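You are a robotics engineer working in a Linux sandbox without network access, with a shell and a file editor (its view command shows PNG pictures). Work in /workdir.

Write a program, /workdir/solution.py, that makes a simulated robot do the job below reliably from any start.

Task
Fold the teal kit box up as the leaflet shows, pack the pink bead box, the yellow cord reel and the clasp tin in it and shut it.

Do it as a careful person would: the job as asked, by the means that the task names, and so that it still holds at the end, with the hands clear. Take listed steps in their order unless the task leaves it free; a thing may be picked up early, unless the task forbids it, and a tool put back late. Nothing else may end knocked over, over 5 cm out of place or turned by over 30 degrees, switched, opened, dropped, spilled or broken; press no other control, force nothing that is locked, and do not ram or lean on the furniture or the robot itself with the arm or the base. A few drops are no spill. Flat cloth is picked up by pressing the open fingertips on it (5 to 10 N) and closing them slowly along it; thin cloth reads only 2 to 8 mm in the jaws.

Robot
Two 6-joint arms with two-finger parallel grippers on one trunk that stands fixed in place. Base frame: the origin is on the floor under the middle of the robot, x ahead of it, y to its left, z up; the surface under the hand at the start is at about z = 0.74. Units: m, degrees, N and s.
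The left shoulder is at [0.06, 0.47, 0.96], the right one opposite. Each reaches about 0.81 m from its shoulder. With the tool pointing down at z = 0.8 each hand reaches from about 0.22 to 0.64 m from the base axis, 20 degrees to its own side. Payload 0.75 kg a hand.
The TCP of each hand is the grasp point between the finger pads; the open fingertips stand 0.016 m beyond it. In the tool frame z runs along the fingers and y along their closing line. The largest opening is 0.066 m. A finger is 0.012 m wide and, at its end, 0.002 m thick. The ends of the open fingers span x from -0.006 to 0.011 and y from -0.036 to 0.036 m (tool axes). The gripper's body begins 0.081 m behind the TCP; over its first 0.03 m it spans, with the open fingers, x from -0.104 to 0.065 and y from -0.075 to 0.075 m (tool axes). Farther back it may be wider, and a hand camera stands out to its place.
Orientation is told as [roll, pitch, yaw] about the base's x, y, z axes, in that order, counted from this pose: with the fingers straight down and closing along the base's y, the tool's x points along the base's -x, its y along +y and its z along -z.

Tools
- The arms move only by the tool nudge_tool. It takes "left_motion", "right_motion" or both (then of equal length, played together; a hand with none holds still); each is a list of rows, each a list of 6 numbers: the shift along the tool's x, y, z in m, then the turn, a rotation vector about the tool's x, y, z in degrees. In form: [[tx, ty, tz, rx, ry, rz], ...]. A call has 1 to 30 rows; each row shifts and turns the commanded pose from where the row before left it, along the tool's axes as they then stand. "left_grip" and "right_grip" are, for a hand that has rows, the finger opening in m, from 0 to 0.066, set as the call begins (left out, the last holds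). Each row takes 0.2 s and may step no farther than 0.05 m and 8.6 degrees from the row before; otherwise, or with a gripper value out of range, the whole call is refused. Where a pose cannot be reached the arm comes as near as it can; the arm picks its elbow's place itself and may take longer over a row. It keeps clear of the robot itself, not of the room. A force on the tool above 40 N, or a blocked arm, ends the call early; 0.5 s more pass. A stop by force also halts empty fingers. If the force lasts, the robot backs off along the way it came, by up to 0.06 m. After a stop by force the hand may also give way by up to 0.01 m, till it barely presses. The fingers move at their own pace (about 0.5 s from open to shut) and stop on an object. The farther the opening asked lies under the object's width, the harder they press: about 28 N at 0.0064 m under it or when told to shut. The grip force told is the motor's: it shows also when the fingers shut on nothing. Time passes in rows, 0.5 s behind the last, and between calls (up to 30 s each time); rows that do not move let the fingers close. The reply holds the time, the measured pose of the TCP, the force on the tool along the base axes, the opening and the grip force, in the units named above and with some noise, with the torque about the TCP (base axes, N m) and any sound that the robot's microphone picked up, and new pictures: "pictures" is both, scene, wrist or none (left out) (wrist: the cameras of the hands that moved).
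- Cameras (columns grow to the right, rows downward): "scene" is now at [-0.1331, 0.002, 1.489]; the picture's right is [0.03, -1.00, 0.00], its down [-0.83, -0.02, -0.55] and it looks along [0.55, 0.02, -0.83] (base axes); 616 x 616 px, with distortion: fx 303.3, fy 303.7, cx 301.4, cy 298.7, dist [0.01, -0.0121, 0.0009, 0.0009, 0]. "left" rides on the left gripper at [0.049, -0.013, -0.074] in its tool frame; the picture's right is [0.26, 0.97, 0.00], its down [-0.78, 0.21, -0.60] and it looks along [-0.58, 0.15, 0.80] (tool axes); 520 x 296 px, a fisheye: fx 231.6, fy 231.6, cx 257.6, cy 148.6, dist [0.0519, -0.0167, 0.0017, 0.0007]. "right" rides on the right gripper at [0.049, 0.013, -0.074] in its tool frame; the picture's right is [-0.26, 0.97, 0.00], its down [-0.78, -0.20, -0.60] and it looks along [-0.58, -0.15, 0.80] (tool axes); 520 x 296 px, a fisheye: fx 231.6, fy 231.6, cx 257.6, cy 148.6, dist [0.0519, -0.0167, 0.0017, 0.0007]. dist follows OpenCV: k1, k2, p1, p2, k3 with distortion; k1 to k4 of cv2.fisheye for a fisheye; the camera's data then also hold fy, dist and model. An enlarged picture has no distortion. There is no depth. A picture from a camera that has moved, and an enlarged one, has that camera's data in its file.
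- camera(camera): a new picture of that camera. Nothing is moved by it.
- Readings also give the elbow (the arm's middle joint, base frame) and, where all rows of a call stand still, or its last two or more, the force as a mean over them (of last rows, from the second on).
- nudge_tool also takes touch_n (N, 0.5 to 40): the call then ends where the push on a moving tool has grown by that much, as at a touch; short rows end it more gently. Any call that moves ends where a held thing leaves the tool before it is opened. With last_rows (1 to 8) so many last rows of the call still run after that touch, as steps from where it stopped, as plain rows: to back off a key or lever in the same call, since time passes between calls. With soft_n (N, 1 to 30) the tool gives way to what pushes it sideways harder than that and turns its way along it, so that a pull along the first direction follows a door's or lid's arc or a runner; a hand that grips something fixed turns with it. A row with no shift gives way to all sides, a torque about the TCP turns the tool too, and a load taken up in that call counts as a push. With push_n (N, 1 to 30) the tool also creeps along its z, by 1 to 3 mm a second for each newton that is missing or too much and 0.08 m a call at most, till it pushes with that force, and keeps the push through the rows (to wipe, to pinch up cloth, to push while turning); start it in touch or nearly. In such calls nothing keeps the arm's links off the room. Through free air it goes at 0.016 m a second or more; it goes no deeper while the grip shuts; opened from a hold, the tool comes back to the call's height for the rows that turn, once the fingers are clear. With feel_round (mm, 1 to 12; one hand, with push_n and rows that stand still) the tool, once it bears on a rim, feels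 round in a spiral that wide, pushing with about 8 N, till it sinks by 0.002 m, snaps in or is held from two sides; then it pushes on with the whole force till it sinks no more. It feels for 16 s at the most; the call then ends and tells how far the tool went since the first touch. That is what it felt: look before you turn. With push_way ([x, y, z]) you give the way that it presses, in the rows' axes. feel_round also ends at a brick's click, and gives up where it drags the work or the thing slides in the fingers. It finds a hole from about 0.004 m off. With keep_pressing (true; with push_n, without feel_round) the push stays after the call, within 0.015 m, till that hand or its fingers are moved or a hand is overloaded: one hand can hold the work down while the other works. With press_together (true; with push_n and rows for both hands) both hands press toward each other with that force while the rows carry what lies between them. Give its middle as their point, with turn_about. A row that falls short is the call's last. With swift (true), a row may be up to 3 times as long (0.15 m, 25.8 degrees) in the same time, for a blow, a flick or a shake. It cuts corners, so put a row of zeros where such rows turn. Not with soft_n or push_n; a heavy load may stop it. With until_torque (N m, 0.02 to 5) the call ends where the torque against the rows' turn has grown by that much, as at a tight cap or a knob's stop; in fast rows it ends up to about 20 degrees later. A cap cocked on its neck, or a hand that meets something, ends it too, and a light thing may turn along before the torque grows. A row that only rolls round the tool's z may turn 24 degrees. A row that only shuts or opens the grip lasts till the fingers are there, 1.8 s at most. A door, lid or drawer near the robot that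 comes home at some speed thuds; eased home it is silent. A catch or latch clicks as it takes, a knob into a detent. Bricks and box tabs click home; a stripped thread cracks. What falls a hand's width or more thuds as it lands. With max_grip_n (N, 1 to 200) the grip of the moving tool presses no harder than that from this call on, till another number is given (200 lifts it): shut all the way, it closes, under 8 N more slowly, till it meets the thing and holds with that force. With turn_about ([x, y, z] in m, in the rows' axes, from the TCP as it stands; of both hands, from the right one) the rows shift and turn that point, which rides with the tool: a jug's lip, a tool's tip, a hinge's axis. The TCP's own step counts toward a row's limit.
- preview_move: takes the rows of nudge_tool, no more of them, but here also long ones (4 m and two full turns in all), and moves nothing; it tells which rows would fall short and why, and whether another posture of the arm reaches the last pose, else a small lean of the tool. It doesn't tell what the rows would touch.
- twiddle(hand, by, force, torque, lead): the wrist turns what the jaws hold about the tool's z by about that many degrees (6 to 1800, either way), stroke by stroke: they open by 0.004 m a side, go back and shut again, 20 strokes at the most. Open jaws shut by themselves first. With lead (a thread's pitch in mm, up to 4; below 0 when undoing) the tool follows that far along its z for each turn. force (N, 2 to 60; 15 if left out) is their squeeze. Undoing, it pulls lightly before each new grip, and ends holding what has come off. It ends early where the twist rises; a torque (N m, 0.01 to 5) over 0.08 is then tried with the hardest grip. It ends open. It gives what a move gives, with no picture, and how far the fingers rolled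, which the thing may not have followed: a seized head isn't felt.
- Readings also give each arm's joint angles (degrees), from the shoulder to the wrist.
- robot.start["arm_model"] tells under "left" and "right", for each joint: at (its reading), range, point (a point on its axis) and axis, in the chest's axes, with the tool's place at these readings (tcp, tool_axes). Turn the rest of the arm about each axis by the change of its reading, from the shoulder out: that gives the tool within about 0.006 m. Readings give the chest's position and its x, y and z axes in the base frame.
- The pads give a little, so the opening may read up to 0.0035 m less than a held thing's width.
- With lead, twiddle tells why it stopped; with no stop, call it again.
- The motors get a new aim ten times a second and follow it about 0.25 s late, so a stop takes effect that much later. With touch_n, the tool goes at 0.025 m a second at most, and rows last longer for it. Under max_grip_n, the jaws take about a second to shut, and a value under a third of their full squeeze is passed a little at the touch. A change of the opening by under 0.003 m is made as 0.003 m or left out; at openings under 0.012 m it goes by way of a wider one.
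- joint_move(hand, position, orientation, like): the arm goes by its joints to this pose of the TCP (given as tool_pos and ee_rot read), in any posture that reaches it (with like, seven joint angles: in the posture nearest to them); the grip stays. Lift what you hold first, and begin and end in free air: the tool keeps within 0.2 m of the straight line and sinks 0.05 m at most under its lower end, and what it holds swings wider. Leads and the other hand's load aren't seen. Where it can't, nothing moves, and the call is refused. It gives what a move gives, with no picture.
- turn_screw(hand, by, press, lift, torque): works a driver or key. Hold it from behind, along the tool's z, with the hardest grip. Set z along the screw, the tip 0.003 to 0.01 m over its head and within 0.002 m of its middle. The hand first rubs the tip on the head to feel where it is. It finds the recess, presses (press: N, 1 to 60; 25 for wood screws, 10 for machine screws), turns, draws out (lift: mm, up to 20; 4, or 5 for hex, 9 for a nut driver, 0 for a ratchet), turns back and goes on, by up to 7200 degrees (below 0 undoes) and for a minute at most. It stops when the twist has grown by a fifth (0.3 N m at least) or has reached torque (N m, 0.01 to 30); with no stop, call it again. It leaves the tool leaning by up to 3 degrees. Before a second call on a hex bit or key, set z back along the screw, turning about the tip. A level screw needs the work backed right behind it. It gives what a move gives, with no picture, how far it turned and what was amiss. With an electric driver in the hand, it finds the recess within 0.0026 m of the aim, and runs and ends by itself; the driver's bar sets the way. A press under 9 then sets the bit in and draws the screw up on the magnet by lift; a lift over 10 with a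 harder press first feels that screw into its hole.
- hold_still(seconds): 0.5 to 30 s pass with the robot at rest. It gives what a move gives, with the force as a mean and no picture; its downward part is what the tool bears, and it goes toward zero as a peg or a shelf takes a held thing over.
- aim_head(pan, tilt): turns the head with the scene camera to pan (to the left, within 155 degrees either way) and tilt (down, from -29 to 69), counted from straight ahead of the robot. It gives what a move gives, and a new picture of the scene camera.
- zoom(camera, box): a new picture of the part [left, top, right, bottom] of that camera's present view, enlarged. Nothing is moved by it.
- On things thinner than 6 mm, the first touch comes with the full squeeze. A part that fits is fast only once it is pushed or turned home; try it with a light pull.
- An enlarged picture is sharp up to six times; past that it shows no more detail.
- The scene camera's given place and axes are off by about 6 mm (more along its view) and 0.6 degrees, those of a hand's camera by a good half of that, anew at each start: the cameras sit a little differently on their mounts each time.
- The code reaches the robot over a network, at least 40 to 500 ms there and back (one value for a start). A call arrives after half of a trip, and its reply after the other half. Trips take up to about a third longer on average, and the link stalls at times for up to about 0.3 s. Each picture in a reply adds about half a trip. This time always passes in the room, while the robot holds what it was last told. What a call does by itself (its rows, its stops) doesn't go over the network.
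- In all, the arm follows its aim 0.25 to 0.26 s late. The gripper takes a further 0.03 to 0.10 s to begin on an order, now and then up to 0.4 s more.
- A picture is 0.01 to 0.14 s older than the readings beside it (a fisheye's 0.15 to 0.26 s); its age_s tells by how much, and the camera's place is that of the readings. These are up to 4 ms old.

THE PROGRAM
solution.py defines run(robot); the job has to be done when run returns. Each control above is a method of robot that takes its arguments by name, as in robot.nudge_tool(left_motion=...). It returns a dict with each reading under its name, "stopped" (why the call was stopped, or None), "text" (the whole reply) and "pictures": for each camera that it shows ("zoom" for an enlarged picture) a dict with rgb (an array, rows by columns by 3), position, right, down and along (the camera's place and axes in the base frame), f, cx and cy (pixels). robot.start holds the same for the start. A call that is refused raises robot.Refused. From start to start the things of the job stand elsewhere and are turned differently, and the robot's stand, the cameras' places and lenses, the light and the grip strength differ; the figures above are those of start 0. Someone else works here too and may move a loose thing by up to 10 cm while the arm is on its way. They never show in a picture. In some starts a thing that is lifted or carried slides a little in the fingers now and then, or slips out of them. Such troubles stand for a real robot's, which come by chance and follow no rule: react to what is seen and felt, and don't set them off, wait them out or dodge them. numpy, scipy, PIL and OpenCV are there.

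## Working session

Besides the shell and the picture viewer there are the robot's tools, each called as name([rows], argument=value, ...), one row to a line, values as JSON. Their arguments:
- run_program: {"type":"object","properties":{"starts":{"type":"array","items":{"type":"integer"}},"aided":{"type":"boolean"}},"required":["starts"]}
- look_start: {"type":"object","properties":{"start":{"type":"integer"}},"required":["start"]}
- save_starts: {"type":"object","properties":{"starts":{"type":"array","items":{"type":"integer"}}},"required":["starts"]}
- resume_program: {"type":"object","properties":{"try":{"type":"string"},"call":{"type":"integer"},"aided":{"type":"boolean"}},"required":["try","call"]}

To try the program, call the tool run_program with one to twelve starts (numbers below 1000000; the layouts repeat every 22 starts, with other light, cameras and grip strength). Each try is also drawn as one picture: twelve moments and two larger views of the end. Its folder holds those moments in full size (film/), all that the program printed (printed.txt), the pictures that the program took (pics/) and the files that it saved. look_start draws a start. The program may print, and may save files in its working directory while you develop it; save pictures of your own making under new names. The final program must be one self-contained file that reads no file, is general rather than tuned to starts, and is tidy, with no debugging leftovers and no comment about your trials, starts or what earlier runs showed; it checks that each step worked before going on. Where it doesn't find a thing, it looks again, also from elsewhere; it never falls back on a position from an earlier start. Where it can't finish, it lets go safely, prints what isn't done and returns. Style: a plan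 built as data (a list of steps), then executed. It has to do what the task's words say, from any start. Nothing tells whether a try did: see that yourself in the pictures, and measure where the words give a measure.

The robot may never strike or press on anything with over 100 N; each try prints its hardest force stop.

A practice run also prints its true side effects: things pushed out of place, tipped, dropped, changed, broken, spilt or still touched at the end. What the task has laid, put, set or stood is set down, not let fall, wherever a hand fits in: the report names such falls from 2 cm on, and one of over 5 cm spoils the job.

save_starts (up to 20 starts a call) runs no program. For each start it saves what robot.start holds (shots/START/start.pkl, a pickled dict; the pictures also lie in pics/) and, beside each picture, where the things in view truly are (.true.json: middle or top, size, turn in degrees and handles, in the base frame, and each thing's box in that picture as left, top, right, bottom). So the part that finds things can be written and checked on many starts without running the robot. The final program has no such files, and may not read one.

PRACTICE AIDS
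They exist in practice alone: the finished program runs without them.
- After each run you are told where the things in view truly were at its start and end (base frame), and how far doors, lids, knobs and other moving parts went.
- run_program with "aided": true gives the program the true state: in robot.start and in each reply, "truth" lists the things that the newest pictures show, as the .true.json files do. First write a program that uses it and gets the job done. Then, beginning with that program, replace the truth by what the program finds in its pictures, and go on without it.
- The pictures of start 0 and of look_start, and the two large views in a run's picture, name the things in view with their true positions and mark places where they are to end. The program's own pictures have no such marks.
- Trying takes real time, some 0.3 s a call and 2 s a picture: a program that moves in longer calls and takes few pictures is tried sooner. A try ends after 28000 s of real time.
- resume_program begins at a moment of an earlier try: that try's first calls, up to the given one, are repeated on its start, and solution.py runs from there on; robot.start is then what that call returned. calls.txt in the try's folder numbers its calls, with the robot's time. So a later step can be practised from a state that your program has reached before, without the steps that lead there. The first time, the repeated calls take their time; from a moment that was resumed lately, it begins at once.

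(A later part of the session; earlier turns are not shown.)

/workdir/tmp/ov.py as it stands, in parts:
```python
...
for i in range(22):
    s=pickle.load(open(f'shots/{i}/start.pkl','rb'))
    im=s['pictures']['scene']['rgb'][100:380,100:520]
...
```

```bash
cd /workdir; ls -R runs/003_start0; head -c 3500 runs/003_start0/printed.txt; cat runs/003_start0/calls.txt
```

```text
runs/003_start0:
calls.txt
film
film.png
pics
printed.txt
solution.py

runs/003_start0/film:
00_0s.png
01_0s.png
02_0s.png
03_2s.png
04_2s.png
05_2s.png
06_2s.png
07_2s.png
08_2s.png
09_4s.png
10_4s.png
11_4s.png

runs/003_start0/pics:
000_left.json
000_left.png
000_right.json
000_right.png
000_scene.json
000_scene.png
001_left.json
001_left.png
001_right.json
001_right.png
001_scene.json
001_scene.png
002_zoom.json
002_zoom.png
003_zoom.json
003_zoom.png
004_zoom.json
004_zoom.png
005_zoom.json
005_zoom.png
006_zoom.json
006_zoom.png
007_zoom.json
007_zoom.png
008_zoom.json
008_zoom.png
009_zoom.json
009_zoom.png
/workdir/runs/003_start0 ['.link', 'solution.py', 'printed.txt', 'pics'] 3.13.15 (main, Aug  5 2026, 12:25:43) [GCC 15.3.0]
['Refused', '__class__', '__delattr__', '__dict__', '__dir__', '__doc__', '__eq__', '__firstlineno__', '__format__', '__ge__', '__getattr__', '__getattribute__', '__getstate__', '__gt__', '__hash__', '__init__', '__init_subclass__', '__le__', '__lt__', '__module__', '__ne__', '__new__', '__reduce__', '__reduce_ex__', '__repr__', '__setattr__', '__sizeof__', '__static_attributes__', '__str__', '__subclasshook__', '__weakref__', '_answer', '_n', 'start']
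t: 1.8
left_tool_pos: [0.3401, 0.4233, 1.0248]
left_ee_rot: [0.2, 1.0, -0.1]
left_wrist_force: [2.3, -0.4, 1.1]
left_ft_torque: [-0.03, 0.06, 0.01]
left_opening: 0.0659
left_finger_force: 0.0
left_joint angles: [9.5, -13.0, 0.0, 111.0, -0.1, 83.1, 9.4]
left_elbow: [0.05, 0.4719, 1.2659]
right_tool_pos: [0.288, -0.3535, 1.0315]
right_ee_rot: [-0.1, 0.6, 0.2]
right_wrist_force: [2.4, 1.2, 0.2]
right_ft_torque: [0.03, -0.1, 0.01]
right_opening: 0.0659
right_finger_force: 0.1
right_joint angles: [27.0, -18.8, 0.0, 114.9, 0.2, 84.5, 26.7]
right_elbow: [0.024, -0.4881, 1.2629]
left joints allow a turn about the tool's z of: [180.0, -160.0]
right joints allow a turn about the tool's z of: [140.0, -200.0]
chest position: [-0.0, 0.0002, 0.9601]
chest axes: [[1.0, 0.0, 0.0], [0.0, 1.0, 0.0], [0.0, 0.0, 1.0]]
head pan, tilt: [1.6, 56.3]
dict_keys(['stopped', 'text', 't', 'left_tool_pos', 'left_ee_rot', 'left_wrist_force', 'left_ft_torque', 'left_opening', 'left_finger_force', 'left_joint angles', 'left_elbow', 'right_tool_pos', 'right_ee_rot', 'right_wrist_force', 'right_ft_torque', 'right_opening', 'right_finger_force', 'right_joint angles', 'right_elbow', "left joints allow a turn about the tool's z of", "right joints allow a turn about the tool's z of", 'chest position', 'chest axes', 'head pan, tilt', 'truth', 'pictures'])
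[{'name': 'teal kit box', 'centre': [0.422, 0.07, 0.741], 'size': [0.173, 0.173, 0.003], 'yaw': 150.0, 'tilt': 0, 'foot_top_z': [0.74, 0.743]}, {'name': 'pink bead box', 'centre': [0.323, 0.322, 0.75], 'size': [0.07, 0.048, 0.02], 'yaw': -119.0, 'tilt': 0, 'foot_top_z': [0.74, 0.76]}, {'name': 'teal kit box inside', 'top': [0.421, 0.068, 0.743], 'size': [0.146, 0.136], 'yaw': 150.0}, {'name': 'yellow cord reel', 'centre': [0.531, 0.311, 0.75], 'size': [0.05, 0.05, 0.019], 'yaw': -78.0, 'tilt': 0, 'foot_top_z': [0.74, 0.759]}, {'name': 'clasp tin', 'centre': [0.506, -0.431, 0.749], 'size': [0.046, 0.046, 0.018], 'yaw': 104.0, 'tilt': 0, 'foot_top_z': [0.74, 0.758]}, {'name': 'teal kit box lid flap', 'centre': [0.26, -0.212, 0.741], 'handles': [[0.253, -0.225, 0.741]], 'moves': 'turns', 'axis': [-0.87, 0.5, 0.0], 'pivot': [0.271, -0.193, 0.741], 'now': 0.0, 'shut_open': [90.0, 0.0]}, {'name': 'teal kit box right front ear', 'centre': [0.38, 0.224, 0.741], 'handles': [[0.395, 0.241, 0.741]], 'moves': 'turns', 'axis': [0.87, -0.5, 0.0], 'pivot': [0.365, 0.199, 0.741], 'now': -0.0, 'shut_open': [90.0, 0.0]}, {'name': 'teal kit box left lid wing', 'centre': [0.399, -0.176, 0.741], 'handles': [[0.407, -0.195, 0.741]], 'moves': 'turns', 'axis': [-0.5, -0.87, 0.0], 'pivot': [0.383, -0.163, 0.741], 'now': 0.0, 'shut_open': [90.0, 0.0]}, {'name': 'teal kit box lid', 'centre': [0.312, -0.122, 0.741], 'moves': 'turns', 'axis': [-0.87, 0.5, 0.0], 'pivot': [0.353, -0.051, 0.741], 'now': -0.0, 'shut_open': [90.0, 0.0]}, {'name': 'teal kit box inner wall', 'centre': [0.501 1.8 s nudge_tool
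2 2.2 s zoom
3 2.5 s zoom
4 2.8 s zoom
5 3.0 s zoom
6 3.2 s zoom
7 3.5 s zoom
8 3.8 s zoom
9 4.0 s zoom
```

View /workdir/runs/003_start0/pics/002_zoom.png

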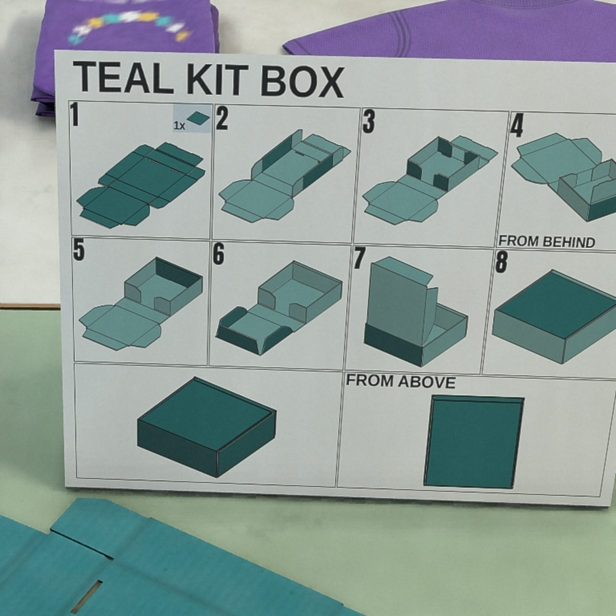

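View /workdir/runs/003_start0/pics/007_zoom.png

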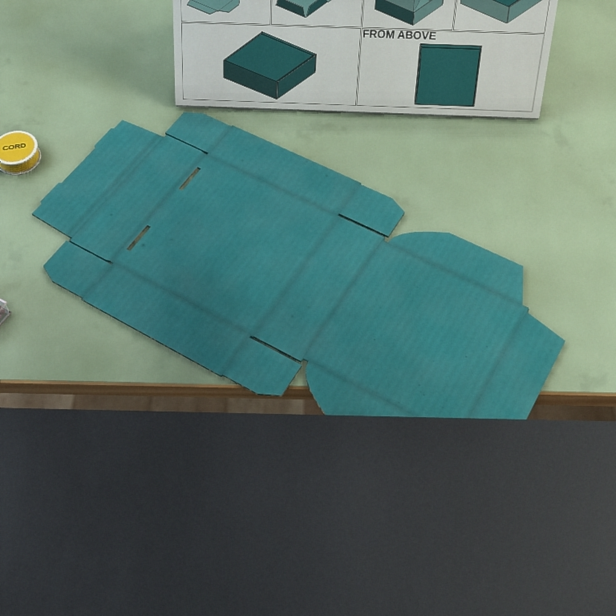

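View /workdir/runs/003_start0/film.png

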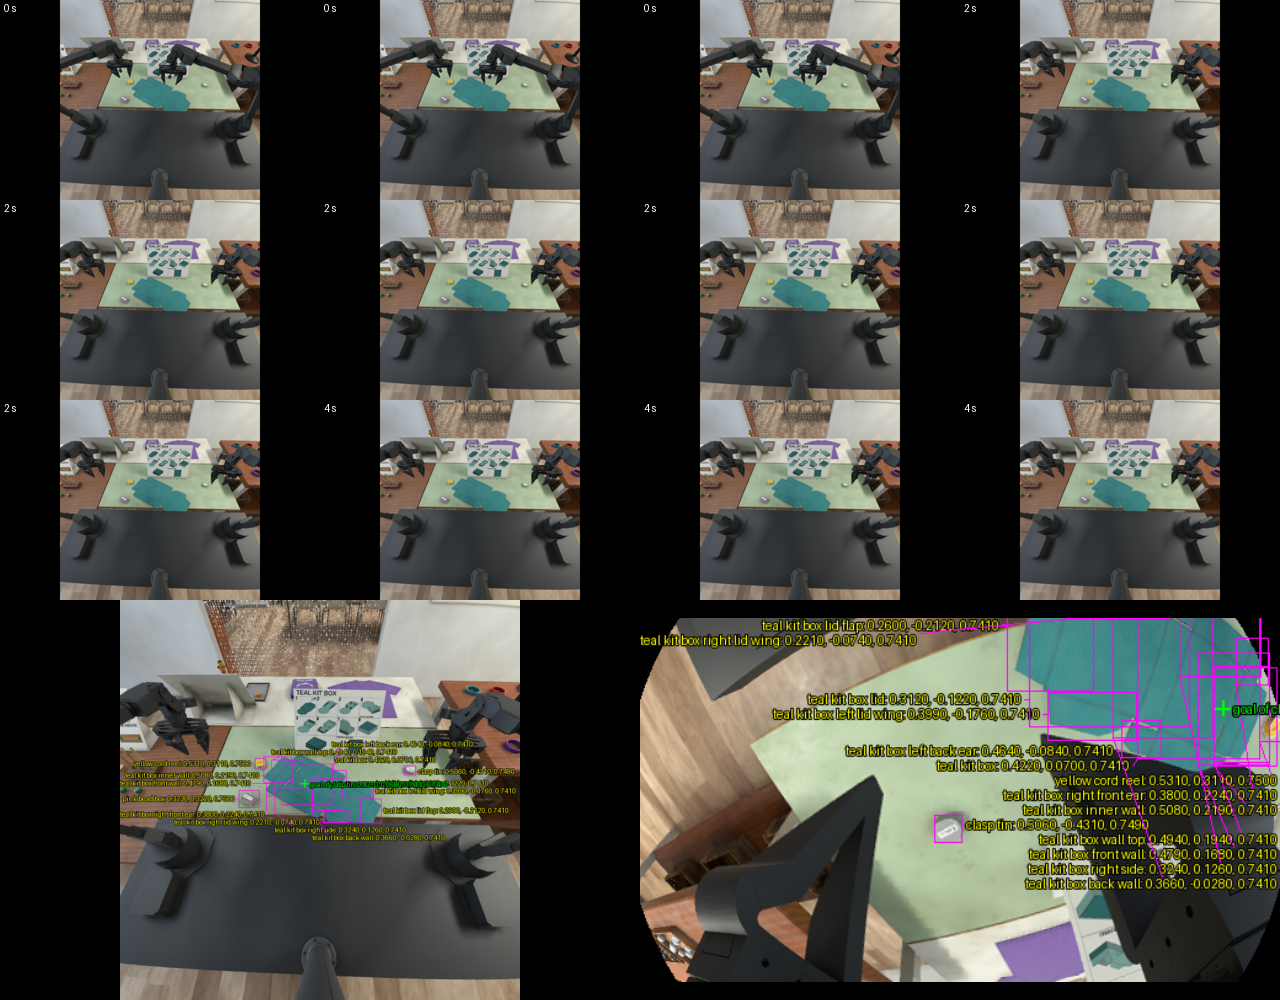

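```bash
cd /workdir; python3 -c "
import cv2,numpy as np
p='runs/003_start0/pics/%03d_zoom.png'
a=[cv2.imread(p%i) for i in (3,4,5,6)]
cv2.imwrite('tmp/a.png',np.vstack([np.hstack(a[:2]),np.hstack(a[2:])]))
a=[cv2.imread(p%i) for i in (8,9)]
cv2.imwrite('tmp/b.png',np.hstack(a))
"; tail -c 1500 runs/003_start0/printed.txt; which gcc g++ python3; python3 -m pip list 2>/dev/null
```

```text
31,  0.002 ,  1.489 ]), 'right': array([ 0.0275, -0.9996,  0.    ]), 'down': array([-0.832 , -0.0229, -0.5543]), 'along': array([ 0.5541,  0.0153, -0.8323]), 'f': 2668.8, 'cx': 364.4, 'cy': 999.7, 'age_s': 0.04, 'rgb': (616, 616, 3)}}
8.81 times; it has an f, cx and cy of its own {'zoom': {'position': array([-0.1331,  0.002 ,  1.489 ]), 'right': array([ 0.0275, -0.9996,  0.    ]), 'down': array([-0.832 , -0.0229, -0.5543]), 'along': array([ 0.5541,  0.0153, -0.8323]), 'f': 2672.1, 'cx': -163.2, 'cy': 1000.2, 'age_s': 0.023, 'rgb': (616, 616, 3)}}
2.94 times; it has an f, cx and cy of its own {'zoom': {'position': array([-0.1331,  0.002 ,  1.489 ]), 'right': array([ 0.0275, -0.9996,  0.    ]), 'down': array([-0.832 , -0.0229, -0.5543]), 'along': array([ 0.5541,  0.0153, -0.8323]), 'f': 890.7, 'cx': 268.4, 'cy': 289.9, 'age_s': 0.049, 'rgb': (616, 616, 3)}}
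5.86 times; it has an f, cx and cy of its own {'zoom': {'position': array([-0.1331,  0.002 ,  1.489 ]), 'right': array([ 0.0275, -0.9996,  0.    ]), 'down': array([-0.832 , -0.0229, -0.5543]), 'along': array([ 0.5541,  0.0153, -0.8323]), 'f': 1778.5, 'cx': 506.8, 'cy': 402.8, 'age_s': 0.042, 'rgb': (616, 616, 3)}}
5.88 times; it has an f, cx and cy of its own {'zoom': {'position': array([-0.1331,  0.002 ,  1.489 ]), 'right': array([ 0.0275, -0.9996,  0.    ]), 'down': array([-0.832 , -0.0229, -0.5543]), 'along': array([ 0.5541,  0.0153, -0.8323]), 'f': 1782.8, 'cx': -21.4, 'cy': 256.5, 'age_s': 0.045, 'rgb': (616, 616, 3)}}
/bin/python3which: no gcc in (/usr/local/sbin:/usr/local/bin:/usr/sbin:/usr/bin:/sbin:/bin)
which: no g++ in (/usr/local/sbin:/usr/local/bin:/usr/sbin:/usr/bin:/sbin:/bin)
```

View /workdir/tmp/a.png

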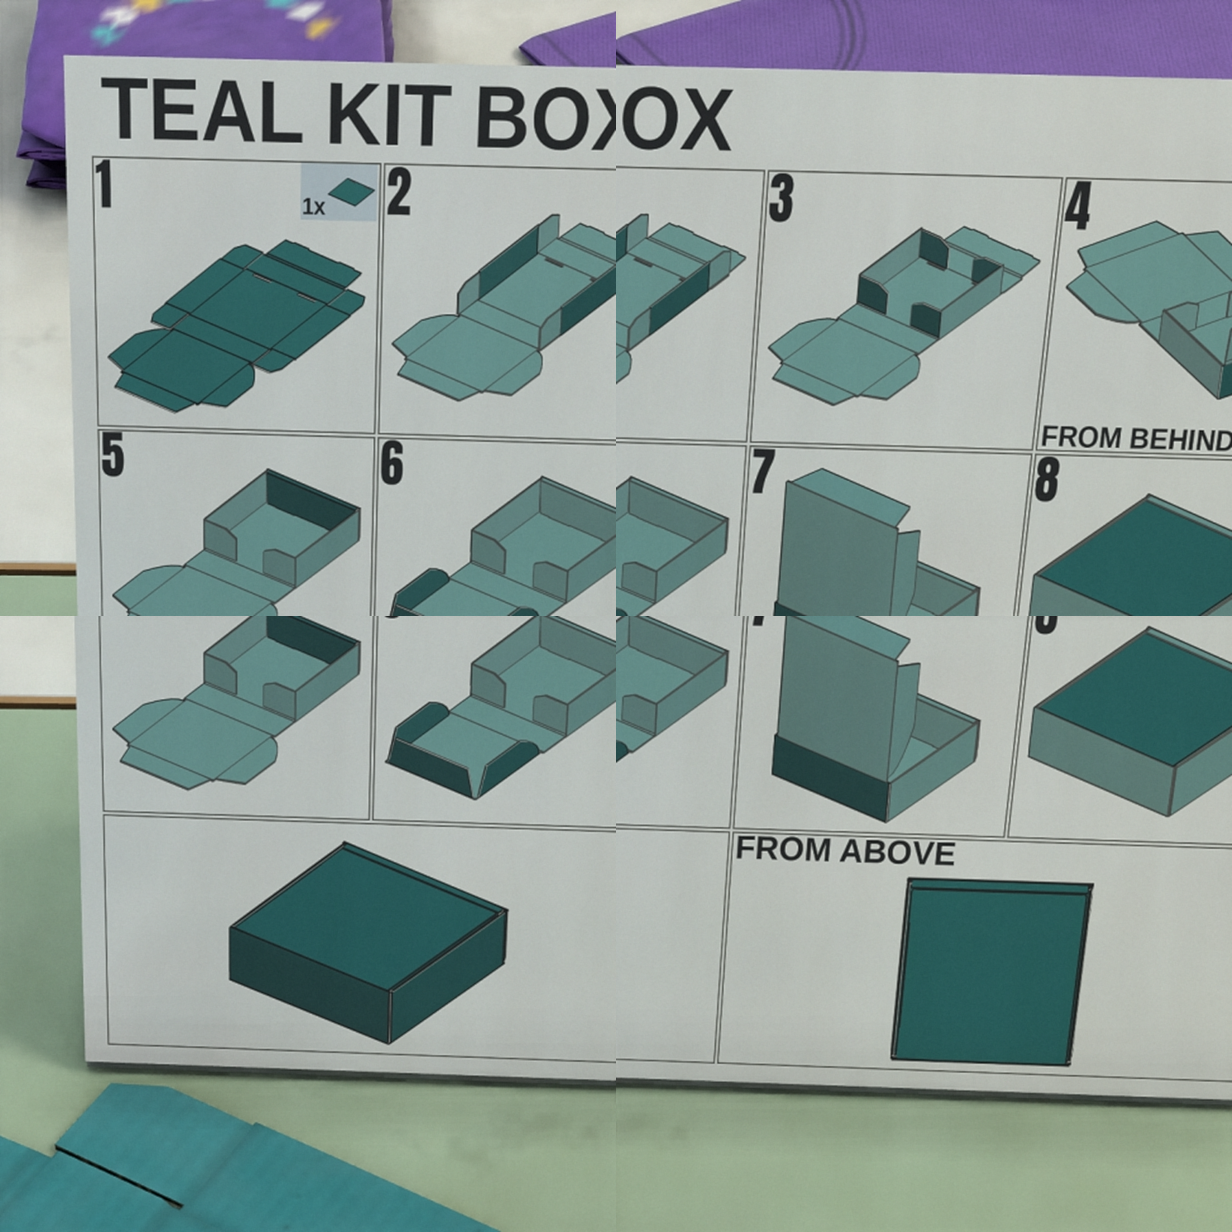

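View /workdir/tmp/b.png

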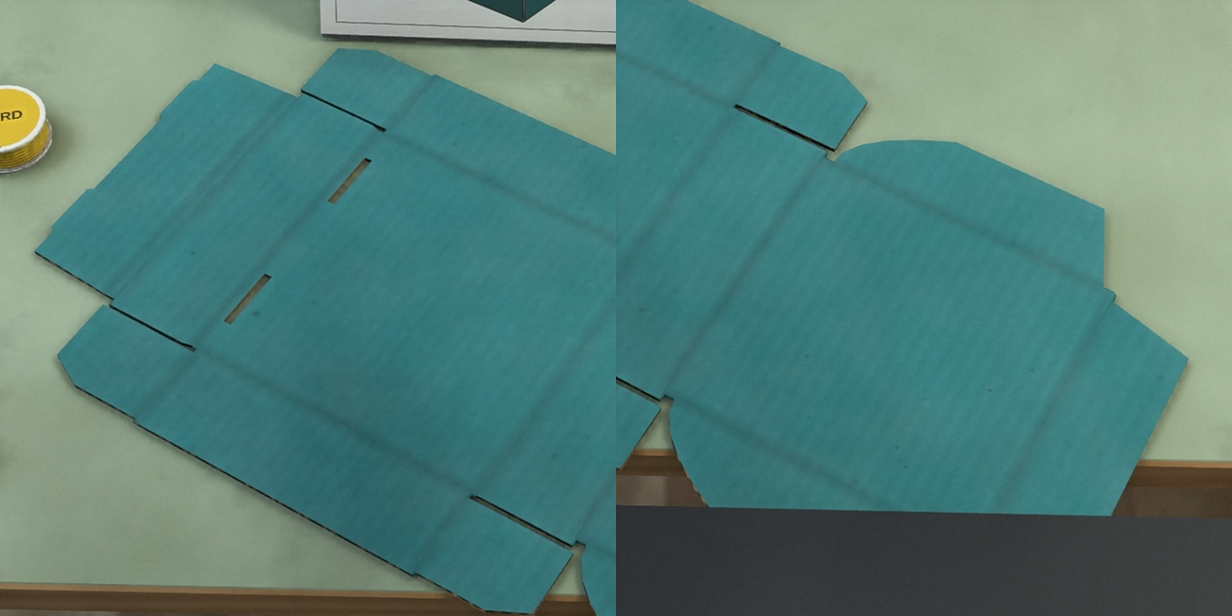

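```bash
cd /workdir; mkdir -p dev; cat > dev/lib.py <<'E'
import numpy as np, cv2, pickle
from scipy.spatial.transform import Rotation as Rot
np.set_printoptions(precision=4, suppress=True, linewidth=200)
R0=np.diag([-1.,1.,-1.])
def rpy2R(r): return Rot.from_euler('xyz',r,degrees=True).as_matrix()@R0
def R2rpy(R): return Rot.from_matrix(R@R0).as_euler('xyz',degrees=True)
def rot(axis,deg):
    a=np.array(axis,float); return Rot.from_rotvec(a/np.linalg.norm(a)*np.radians(deg)).as_matrix()
def unit(v): v=np.array(v,float); return v/np.linalg.norm(v)
def frame(z,y):
    z=unit(z); y=np.array(y,float); y=unit(y-z*(y@z)); return np.column_stack([np.cross(y,z),y,z])
class Bot:
    def __init__(s,robot):
        s.r=robot; s.last=robot.start; s.cmd={h:s.meas(h) for h in('left','right')}; s.log=[]
    def meas(s,h): return np.array(s.last[h+'_tool_pos']),rpy2R(s.last[h+'_ee_rot'])
    def force(s,h): return np.array(s.last[h+'_wrist_force'])
    def rows(s,start,poses):
        p,R=start; out=[]
        for q,Q in poses:
            out.append([*(R.T@(q-p)),*Rot.from_matrix(R.T@Q).as_rotvec(degrees=True)]); p,R=q,Q
        return [[float(x) for x in r] for r in out]
    def interp(s,a,b,n):
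        rv=Rot.from_matrix(a[1].T@b[1]).as_rotvec()
        return [(a[0]+(b[0]-a[0])*k/n, a[1]@Rot.from_rotvec(rv*k/n).as_matrix()) for k in range(1,n+1)]
    def count(s,a,b,step,turn):
        return max(1,int(np.ceil(np.linalg.norm(b[0]-a[0])/step)),int(np.ceil(np.degrees(Rot.from_matrix(a[1].T@b[1]).magnitude())/turn)))
    def play(s,paths,grips={},**kw):
        n=max(len(p) for p in paths.values())
        paths={h:p+[p[-1]]*(n-len(p)) for h,p in paths.items()}
        for i in range(0,n,30):
            a={}
            for h,p in paths.items():
                a[h+'_motion']=s.rows(s.cmd[h],p[i:i+30])
                if grips.get(h) is not None: a[h+'_grip']=grips[h]
            s.last=s.r.nudge_tool(**a,**kw)
            for h,p in paths.items():
                s.cmd[h]=p[i:i+30][-1]
            if s.last['stopped']: break
        return s.last
    def go(s,left=None,right=None,lg=None,rg=None,step=0.03,turn=7,hold=0,**kw):
        t={h:(np.array(v[0],float),v[1]) for h,v in(('left',left),('right',right)) if v is not None}
        n=max(s.count(s.cmd[h],v,step,turn) for h,v in t.items())
        return s.play({h:s.interp(s.cmd[h],v,n)+[v]*hold for h,v in t.items()},{'left':lg,'right':rg},**kw)
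    def show(s,tag,hs=('left','right')):
        for h in hs:
            p,R=s.meas(h); c,C=s.cmd[h]
            print(f"{tag:14s} t={s.last['t']:.1f} {h[0]} p={p} e={(p-c)*1000} rot={Rot.from_matrix(R@C.T).as_rotvec(degrees=True).round(1)} F={s.last[h+'_wrist_force']} o={s.last[h+'_opening']} q={s.last[h+'_joint angles']}", s.last['stopped'] or '')
        ex=[l for l in s.last['text'].split('\n') if not l.startswith(('t:','left_','right_','chest','head','left joints','right joints'))]
        if ex: print('    ',ex)
    def px(s,p,cam=None):
        c=cam or s.r.start['pictures']['scene']; d=np.array(p)-c['position']
        return np.array([c['cx']+c['f']*(d@c['right'])/(d@c['along']),c['cy']+c['f']*(d@c['down'])/(d@c['along'])])
    def zoom(s,p,half=50):
        u,v=s.px(p); z=s.r.zoom(camera='scene',box=[int(u-half),int(v-half),int(u+half),int(v+half)]); s.z=z; return z
def angles(r):
    return {t['name'].replace('teal kit box ',''):t['now'] for t in r.get('truth',[]) if 'now' in t}
def boxpose(r):
    for t in r.get('truth',[]):
        if t['name']=='teal kit box': return t['centre'],t['yaw'],t['tilt']
E
cat > solution.py <<'E'
import sys; sys.path.insert(0,'/workdir/dev')
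from lib import *
def run(robot):
    b=Bot(robot)
    b.show('start')
    b.go(left=([0.3,0.3,1.0],R0),right=([0.3,-0.3,1.0],R0)); b.show('a')
    for i in range(3):
        b.go(left=([0.3,0.3,1.0],R0),right=([0.3,-0.3,1.0],R0)); b.show('zero')
    b.go(left=([0.45,0.15,0.85],R0),right=([0.45,-0.15,0.85],R0)); b.show('b')
    for i in range(3):
        b.go(left=([0.45,0.15,0.85],R0),right=([0.45,-0.15,0.85],R0)); b.show('zero')
    b.go(left=([0.3,0.3,1.0],R0),right=([0.3,-0.3,1.0],R0)); b.show('a')
    cam=robot.start['pictures']['scene']
    P=np.array([0.3,-0.0,1.05]); v=unit(P-cam['position'])
    # right hand side-on to the scene camera
    R=frame([0,1,0],np.cross([0,1,0],v)); 
    if R[0,1]>0: R=frame([0,1,0],-np.cross([0,1,0],v))
    b.go(right=(P,R),hold=2); b.show('side')
    b.zoom(P+[0,-0.07,0],70); pickle.dump((b.last,b.z),open('a0.pkl','wb'))
    b.go(right=(P,R),rg=0,hold=5); b.show('side')
    b.zoom(P+[0,-0.07,0],70); pickle.dump((b.last,b.z),open('a1.pkl','wb'))
    R=R@rot([0,0,1],90)
    b.go(right=(P,R),hold=2,pictures='wrist'); b.show('side')
    b.zoom(P+[0,-0.07,0],70); pickle.dump((b.last,b.z),open('a2.pkl','wb'))
    b.go(right=(P,R),rg=0.066,hold=5,pictures='wrist'); b.show('side')
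    b.zoom(P+[0,-0.07,0],70); pickle.dump((b.last,b.z),open('a3.pkl','wb'))
E
```

```text
(no output)
```

run_program(starts=[8])

```text
start 8: the program ran to its end; ended at 30 s after 17 calls; force stops 0; side effects: none; picture: runs/004_start8/film.png
truly, at the start (base frame, m): teal kit box middle [0.446, 0.062, 0.741], turned 180.0 degrees; pink bead box middle [0.488, 0.357, 0.75], turned -105.0 degrees; teal kit box inside top [0.446, 0.06, 0.743], turned 180.0 degrees; yellow cord reel middle [0.666, 0.228, 0.75], turned 134.0 degrees; clasp tin middle [0.611, -0.292, 0.749], turned 34.0 degrees; teal kit box right lid wing middle [0.344, -0.163, 0.741], turned to 0.0 degrees (shut 90.0, open 0.0); teal kit box right back ear middle [0.333, -0.051, 0.741], turned to 0.0 degrees (shut 90.0, open 0.0); teal kit box lid middle [0.446, -0.16, 0.741], turned to 0.0 degrees (shut 90.0, open 0.0); teal kit box back wall middle [0.446, -0.052, 0.741], turned to -0.0 degrees (shut 90.0, open 0.0); teal kit box right front ear middle [0.333, 0.174, 0.741], turned to -0.0 degrees (shut 90.0, open 0.0); teal kit box wall top middle [0.446, 0.205, 0.741], turned to -0.0 degrees (shut 90.0, open 0.0); teal kit box inner wall middle [0.446, 0.234, 0.741], turned to -0.0 degrees (shut 90.0, open 0.0); teal kit box front wall middle [0.446, 0.175, 0.741], turned to -0.0 degrees (shut 90.0, open 0.0); teal kit box lid flap middle [0.446, -0.263, 0.741], turned to 0.0 degrees (shut 90.0, open 0.0); teal kit box right side middle [0.333, 0.062, 0.741], turned to -0.0 degrees (shut 90.0, open 0.0); teal kit box left lid wing middle [0.549, -0.163, 0.741], turned to 0.0 degrees (shut 90.0, open 0.0)
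truly, at the end (base frame, m): teal kit box middle [0.446, 0.062, 0.741], turned 180.0 degrees; pink bead box middle [0.488, 0.357, 0.75], turned -105.0 degrees; teal kit box inside top [0.446, 0.06, 0.743], turned 180.0 degrees; yellow cord reel middle [0.666, 0.228, 0.75], turned 134.0 degrees; clasp tin middle [0.611, -0.292, 0.749], turned 34.0 degrees; teal kit box right front ear middle [0.333, 0.174, 0.741], turned to -0.0 degrees (shut 90.0, open 0.0); teal kit box right lid wing middle [0.344, -0.163, 0.741], turned to 0.0 degrees (shut 90.0, open 0.0); teal kit box inner wall middle [0.446, 0.234, 0.741], turned to -0.0 degrees (shut 90.0, open 0.0); teal kit box right back ear middle [0.333, -0.051, 0.741], turned to 0.0 degrees (shut 90.0, open 0.0); teal kit box wall top middle [0.446, 0.205, 0.741], turned to -0.0 degrees (shut 90.0, open 0.0); teal kit box front wall middle [0.446, 0.175, 0.741], turned to -0.0 degrees (shut 90.0, open 0.0); teal kit box lid middle [0.446, -0.16, 0.741], turned to 0.0 degrees (shut 90.0, open 0.0); teal kit box back wall middle [0.446, -0.052, 0.741], turned to -0.0 degrees (shut 90.0, open 0.0); teal kit box right side middle [0.333, 0.062, 0.741], turned to -0.0 degrees (shut 90.0, open 0.0); teal kit box lid flap middle [0.446, -0.263, 0.741], turned to 0.0 degrees (shut 90.0, open 0.0); teal kit box left front ear middle [0.559, 0.174, 0.741], turned to -0.0 degrees (shut 90.0, open 0.0)
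truly, parts that move: teal kit box right lid wing turns from 90 (shut) to 0 (open) degrees: 0 at the start, 0 to 0 on the way, 0 at the end; teal kit box right back ear turns from 90 (shut) to 0 (open) degrees: 0 at the start, 0 to 0 on the way, 0 at the end; teal kit box lid turns from 90 (shut) to 0 (open) degrees: 0 at the start, 0 to 0 on the way, 0 at the end; teal kit box back wall turns from 90 (shut) to 0 (open) degrees: -0 at the start, -0 to -0 on the way, -0 at the end; teal kit box right front ear turns from 90 (shut) to 0 (open) degrees: -0 at the start, -0 to -0 on the way, -0 at the end; teal kit box wall top turns from 90 (shut) to 0 (open) degrees: -0 at the start, -0 to -0 on the way, -0 at the end; teal kit box inner wall turns from 90 (shut) to 0 (open) degrees: -0 at the start, -0 to -0 on the way, -0 at the end; teal kit box front wall turns from 90 (shut) to 0 (open) degrees: -0 at the start, -0 to -0 on the way, -0 at the end
.2, 67.6, 39.3] 
zero           t=10.6 l p=[0.4511 0.15   0.8529] e=[1.1 0.  2.9] rot=[-0.2 -0.2 -0.2] F=[-2.7, 2.3, -0.3] o=0.066 q=[39.3, 36.6, 0.0, 75.5, 0.1, 67.7, 39.1] 
zero           t=10.6 r p=[ 0.4501 -0.1506  0.8521] e=[ 0.1 -0.6  2.1] rot=[ 0.2 -0.  -0.2] F=[-3.8, -3.9, 0.5] o=0.066 q=[39.3, 36.5, 0.0, 75.8, 0.2, 67.6, 39.3] 
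zero           t=11.8 l p=[0.4512 0.1498 0.8529] e=[ 1.2 -0.2  2.9] rot=[-0.2 -0.2 -0.2] F=[-2.5, 2.7, -0.3] o=0.066 q=[39.3, 36.6, 0.0, 75.5, 0.1, 67.7, 39.1] 
zero           t=11.8 r p=[ 0.4502 -0.1504  0.8522] e=[ 0.2 -0.4  2.2] rot=[ 0.2 -0.1 -0.2] F=[-3.2, -2.7, 0.0] o=0.066 q=[39.3, 36.5, 0.0, 75.8, 0.2, 67.6, 39.3] 
a              t=14.5 l p=[0.3035 0.2972 0.9968] e=[ 3.5 -2.8 -3.2] rot=[ 0.1  0.2 -0.1] F=[1.8, -2.0, 0.2] o=0.066 q=[35.3, -9.8, 0.0, 113.2, 0.0, 76.9, 35.2] 
a              t=14.5 r p=[ 0.3027 -0.2962  0.9983] e=[ 2.7  3.8 -1.7] rot=[ 0.3  0.2 -0.1] F=[1.8, 1.6, 1.3] o=0.066 q=[35.3, -10.0, 0.0, 113.1, 0.4, 77.0, 35.3] 
side           t=18.2 l p=[0.3023 0.2982 0.9968] e=[ 2.3 -1.8 -3.2] rot=[ 0.2  0.3 -0.1] F=[2.4, -2.3, -0.1] o=0.066 q=[35.3, -10.0, 0.0, 113.3, 0.1, 77.1, 35.1] 
side           t=18.2 r p=[ 0.3009 -0.1252  1.0381] e=[   0.9 -125.2  -11.9] rot=[-16.3  40.7 -41.6] F=[0.4, 0.6, 1.5] o=0.066 q=[55.1, -15.9, 0.0, 132.1, -4.0, 1.8, -5.6] 
     ["right hand out of reach, approached as far as the arm can: row 14 (row 14: the arm can't take that pose from this posture; short by 0.012 m and 6.0 degrees)"]
side           t=21.4 l p=[0.3019 0.2986 0.9968] e=[ 1.9 -1.4 -3.2] rot=[ 0.2  0.4 -0.1] F=[2.0, -2.6, -0.1] o=0.066 q=[35.3, -10.1, 0.0, 113.4, 0.1, 77.1, 35.1] 
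side           t=21.4 r p=[ 0.3007 -0.1255  1.037 ] e=[   0.7 -125.5  -13. ] rot=[-16.2  40.6 -41.5] F=[-0.5, 0.0, 0.6] o=0.0 q=[55.1, -15.8, 0.0, 132.4, -6.1, 1.3, -3.5] 
side           t=26.0 l p=[0.3014 0.2988 0.9971] e=[ 1.4 -1.2 -2.9] rot=[ 0.2  0.4 -0.1] F=[1.6, -0.5, -0.6] o=0.066 q=[35.3, -10.2, 0.0, 113.5, 0.1, 77.2, 35.1] 
side           t=26.0 r p=[ 0.2986 -0.1249  1.0352] e=[  -1.4 -124.9  -14.8] rot=[-16.9  40.3 -40.9] F=[-0.4, -1.5, 0.0] o=0.0 q=[55.0, -15.7, 0.0, 132.5, 25.0, 1.6, 54.8] 
side           t=29.4 l p=[0.3012 0.299  0.9972] e=[ 1.2 -1.  -2.8] rot=[ 0.2  0.4 -0. ] F=[1.5, -1.2, 0.1] o=0.066 q=[35.2, -10.2, 0.0, 113.5, 0.1, 77.2, 35.1] 
side           t=29.4 r p=[ 0.2987 -0.125   1.0348] e=[  -1.3 -125.   -15.2] rot=[-16.8  40.8 -41. ] F=[-0.2, -0.1, -0.3] o=0.066 q=[55.0, -15.7, 0.0, 132.5, 25.7, 1.6, 54.5]
```

```bash
cd /workdir; head -14 runs/004_start8/printed.txt | cut -c1-170; python3 -c "
import cv2,numpy as np,glob
f=sorted(glob.glob('runs/004_start8/pics/*zoom.png'));print(f)
a=[cv2.imread(p) for p in f]
cv2.imwrite('tmp/a.png',np.vstack([np.hstack(a[:2]),np.hstack(a[2:])]))
"
```

```text
start          t=0.0 l p=[0.3565 0.2192 1.0469] e=[0. 0. 0.] rot=[0. 0. 0.] F=[0.4, 0.3, 0.1] o=0.066 q=[40.2, 6.0, 0.0, 85.0, 0.0, 89.6, 40.1] 
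start          t=0.0 r p=[ 0.3325 -0.1217  1.0097] e=[0. 0. 0.] rot=[0. 0. 0.] F=[0.4, 1.0, -0.3] o=0.066 q=[52.0, 17.2, 0.0, 76.5, 0.0, 87.1, 51.9] 
a              t=2.2 l p=[0.3007 0.298  0.9984] e=[ 0.7 -2.  -1.6] rot=[ 0.4  0.6 -0.1] F=[2.3, -2.5, 0.9] o=0.066 q=[35.6, -10.0, 0.0, 113.1, 0.0, 77.8, 35.4] 
a              t=2.2 r p=[ 0.3012 -0.2978  0.9984] e=[ 1.2  2.2 -1.6] rot=[-0.2  0.4 -0.1] F=[2.9, 1.5, 1.0] o=0.066 q=[35.4, -10.2, 0.0, 113.2, 0.1, 77.4, 35.5] 
zero           t=3.3 l p=[0.3003 0.2984 0.998 ] e=[ 0.3 -1.6 -2. ] rot=[ 0.5  0.6 -0.1] F=[2.7, -1.5, 0.9] o=0.066 q=[35.5, -10.1, 0.0, 113.2, 0.0, 77.7, 35.4] 
zero           t=3.3 r p=[ 0.3013 -0.2989  0.9985] e=[ 1.3  1.1 -1.5] rot=[-0.2  0.4 -0.2] F=[1.8, 1.5, 0.4] o=0.066 q=[35.3, -10.3, 0.0, 113.3, 0.1, 77.4, 35.4] 
zero           t=4.5 l p=[0.3002 0.2985 0.998 ] e=[ 0.2 -1.5 -2. ] rot=[ 0.5  0.6 -0.1] F=[2.2, -1.5, 0.3] o=0.066 q=[35.5, -10.1, 0.0, 113.3, 0.0, 77.7, 35.4] 
zero           t=4.5 r p=[ 0.3012 -0.299   0.9983] e=[ 1.2  1.  -1.7] rot=[-0.2  0.4 -0.2] F=[2.0, 1.4, 0.6] o=0.066 q=[35.3, -10.3, 0.0, 113.4, 0.1, 77.4, 35.4] 
zero           t=5.6 l p=[0.3001 0.2986 0.9978] e=[ 0.1 -1.4 -2.2] rot=[ 0.4  0.6 -0.1] F=[1.9, -1.9, 0.6] o=0.066 q=[35.5, -10.1, 0.0, 113.3, 0.0, 77.7, 35.4] 
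zero           t=5.6 r p=[ 0.3011 -0.2992  0.9982] e=[ 1.1  0.8 -1.8] rot=[-0.2  0.4 -0.2] F=[2.3, 2.3, -0.4] o=0.066 q=[35.3, -10.4, 0.0, 113.4, 0.1, 77.4, 35.4] 
b              t=8.3 l p=[0.4498 0.151  0.8532] e=[-0.2  1.   3.2] rot=[-0.1 -0.1 -0.2] F=[-3.6, 2.8, 0.0] o=0.066 q=[39.3, 36.3, 0.0, 75.9, 0.1, 67.6, 39.0] 
b              t=8.3 r p=[ 0.4489 -0.1519  0.8528] e=[-1.1 -1.9  2.8] rot=[ 0.2 -0.  -0.2] F=[-4.0, -3.1, -0.6] o=0.066 q=[39.2, 36.1, 0.0, 76.4, 0.2, 67.4, 39.3] 
zero           t=9.5 l p=[0.451  0.1501 0.8528] e=[1.  0.1 2.8] rot=[-0.2 -0.2 -0.2] F=[-3.8, 3.1, -0.6] o=0.066 q=[39.3, 36.5, 0.0, 75.6, 0.1, 67.7, 39.1] 
zero           t=9.5 r p=[ 0.45   -0.1509  0.8519] e=[ 0.  -0.9  1.9] rot=[ 0.2 -0.  -0.2] F=[-3.7, -3.2, 0.2] o=0.066 q=[39.3, 36.5, 0.0, 75.9, 0.2, 67.6, 39.3] 
['runs/004_start8/pics/014_zoom.png', 'runs/004_start8/pics/016_zoom.png', 'runs/004_start8/pics/019_zoom.png', 'runs/004_start8/pics/021_zoom.png']
```

View /workdir/tmp/a.png

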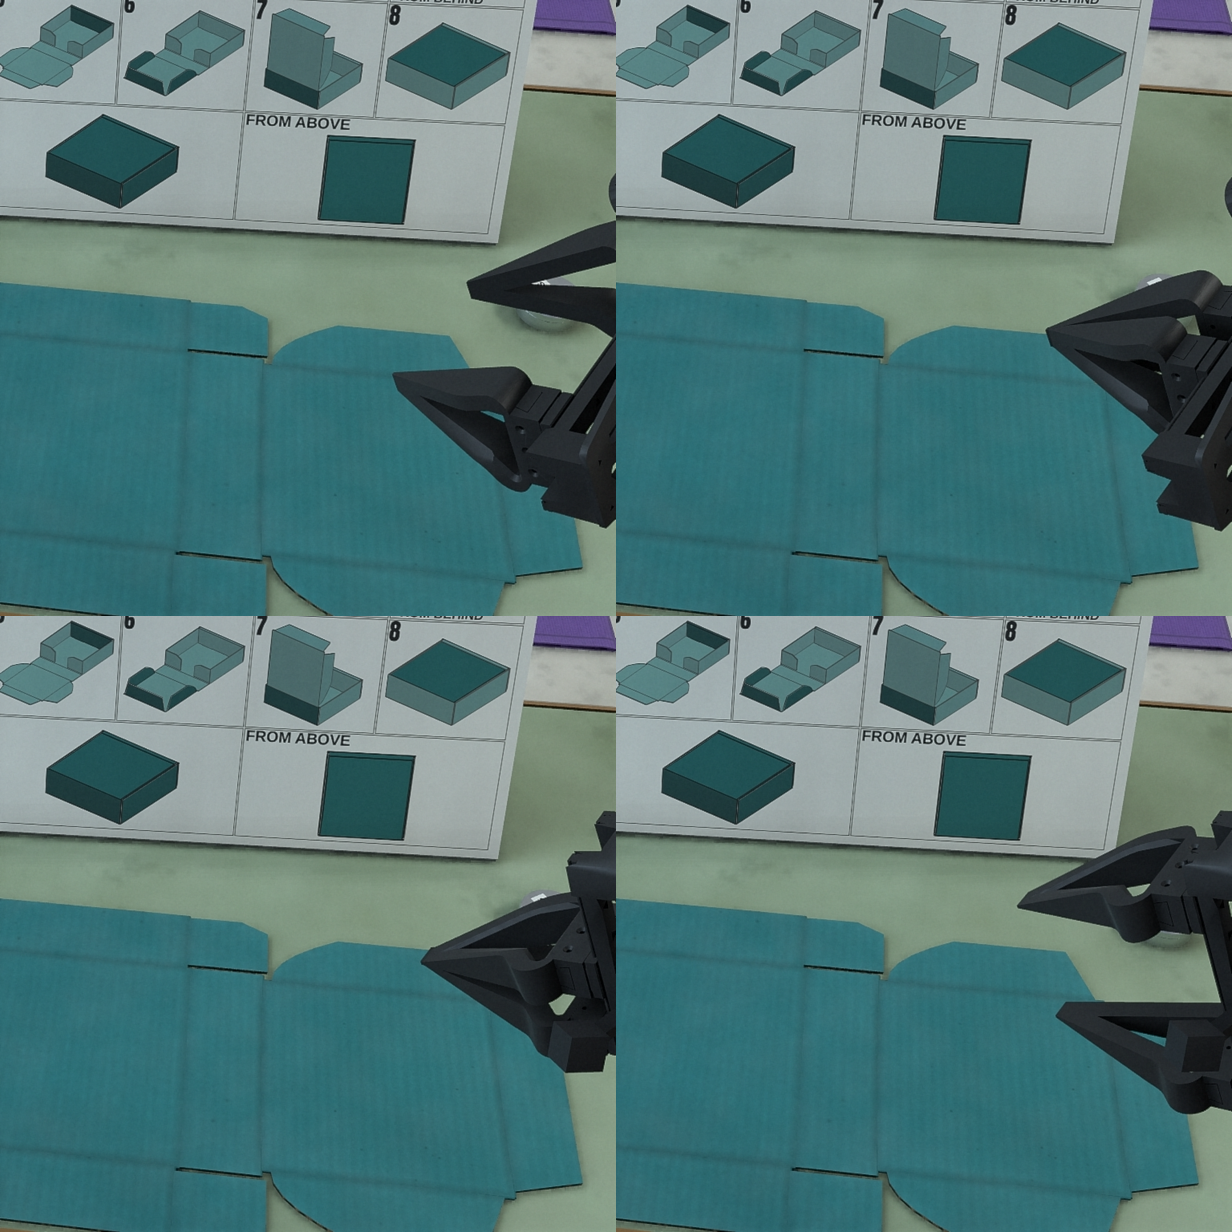

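```bash
cd /workdir; cat >> dev/lib.py <<'E'

T0=np.array([[0,0,1.],[0,1,0],[-1,0,0]])
SG={'left':-1,'right':1}
def fk(h,q):
    s=SG[h]; q=[x for i,x in enumerate(q) if len(q)==6 or i!=2]
    S=np.array([0.06,-0.47*s,0.96]); A=rot([0,0,1],s*q[0])@rot([0,1,0],q[1])
    E=S+A@[0.06,0,0.3]; B=A@rot([0,1,0],q[2]-90); W=E+B@[0.3,0,0]
    C=B@rot([1,0,0],s*q[3])@rot([0,1,0],q[4])@rot([1,0,0],s*q[5])
    return W+C@[0.2,0,0],C@T0,E,W
def ik(h,p,R,flip=False):
    s=SG[h]; S=np.array([0.06,-0.47*s,0.96]); W=np.array(p)-0.2*R[:,2]; d=W-S
    az=np.arctan2(d[1],d[0]); r=np.hypot(d[0],d[1]); L=np.hypot(r,d[2]); a=np.hypot(.06,.3); f=.3
    if L>=a+f: return None
    el=np.arctan2(d[2],r); up=el+np.arccos((a*a+L*L-f*f)/(2*a*L)); fo=el-np.arccos((f*f+L*L-a*a)/(2*f*L))
    q2=np.degrees(np.arctan2(.3,.06)-up); q3=-np.degrees(fo)-q2+90
    B=rot([0,0,1],np.degrees(az))@rot([0,1,0],-np.degrees(fo)); M=B.T@R@T0.T
    q5=np.degrees(np.arccos(np.clip(M[0,0],-1,1))); q4=np.degrees(np.arctan2(M[1,0],-M[2,0])); q6=np.degrees(np.arctan2(M[0,1],M[0,2]))
    if flip: q5=-q5; q4=(q4+360)%360-180; q6=(q6+360)%360-180
    return np.array([s*np.degrees(az),q2,q3,s*q4,q5,s*q6])
LOG=[]
def log(*a):
    with open('log.txt','a') as f: print(*a,file=f)
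E
sed -i 's/            print(f"{tag:14s}/            log(f"{tag:14s}/; s/if ex: print(/if ex: log(/' dev/lib.py
python3 - <<'E'
import sys; sys.path.insert(0,'/workdir/dev')
from lib import *
print(fk('right',[55.1,-15.9,132.1,-4,1.8,-5.6])[0], ik('left',[.4511,.15,.8529],R0), ik('right',[.2986,-.1249,1.0352],fk('right',[55.0,-15.7,132.5,25,1.6,54.8])[1]))
print(ik('left',*fk('left',[20,10,100,30,50,-70])[:2]))
# top-down mosaics of all layouts
ims=[]
for i in range(22):
    c=pickle.load(open(f'shots/{i}/start.pkl','rb'))['pictures']['scene']
    xs=np.arange(0.85,0.1,-0.003); ys=np.arange(0.6,-0.6,-0.003)
    X,Y=np.meshgrid(xs,ys,indexing='ij'); P=np.stack([X,Y,0*X+0.74],-1)-c['position']
    M=np.array([c['right'],c['down'],c['along']]); Q=P@M.T
    uv=cv2.projectPoints(Q.reshape(-1,3),np.zeros(3),np.zeros(3),np.array([[c['f'],0,c['cx']],[0,c['fy'],c['cy']],[0,0,1]]),c['dist'])[0].reshape(*X.shape,2).astype('f4')
    im=cv2.remap(c['rgb'],uv[...,0],uv[...,1],1)
    for x in (.3,.4,.5,.6,.7): cv2.line(im,(0,int((.85-x)/.003)),(400,int((.85-x)/.003)),(255,0,0) if x==.6 else (255,255,0),1)
    cv2.line(im,(200,0),(200,300),(255,255,0),1)
    cv2.putText(im,str(i),(5,20),0,0.7,(255,255,0),2); ims.append(im)
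ims+=[ims[0]*0]*2
cv2.imwrite('tmp/a.png',np.vstack([np.hstack(ims[r*4:r*4+4]) for r in range(6)])[:,:,::-1])
E
```

```text
[ 0.3014 -0.1247  1.0386] [39.2902 36.6105 75.3377 -0.     68.0519 39.2902] [ 55.031  -15.899  132.6646  23.6142   1.62    56.2003]
[ 20.  10. 100.  30.  50. -70.]
```

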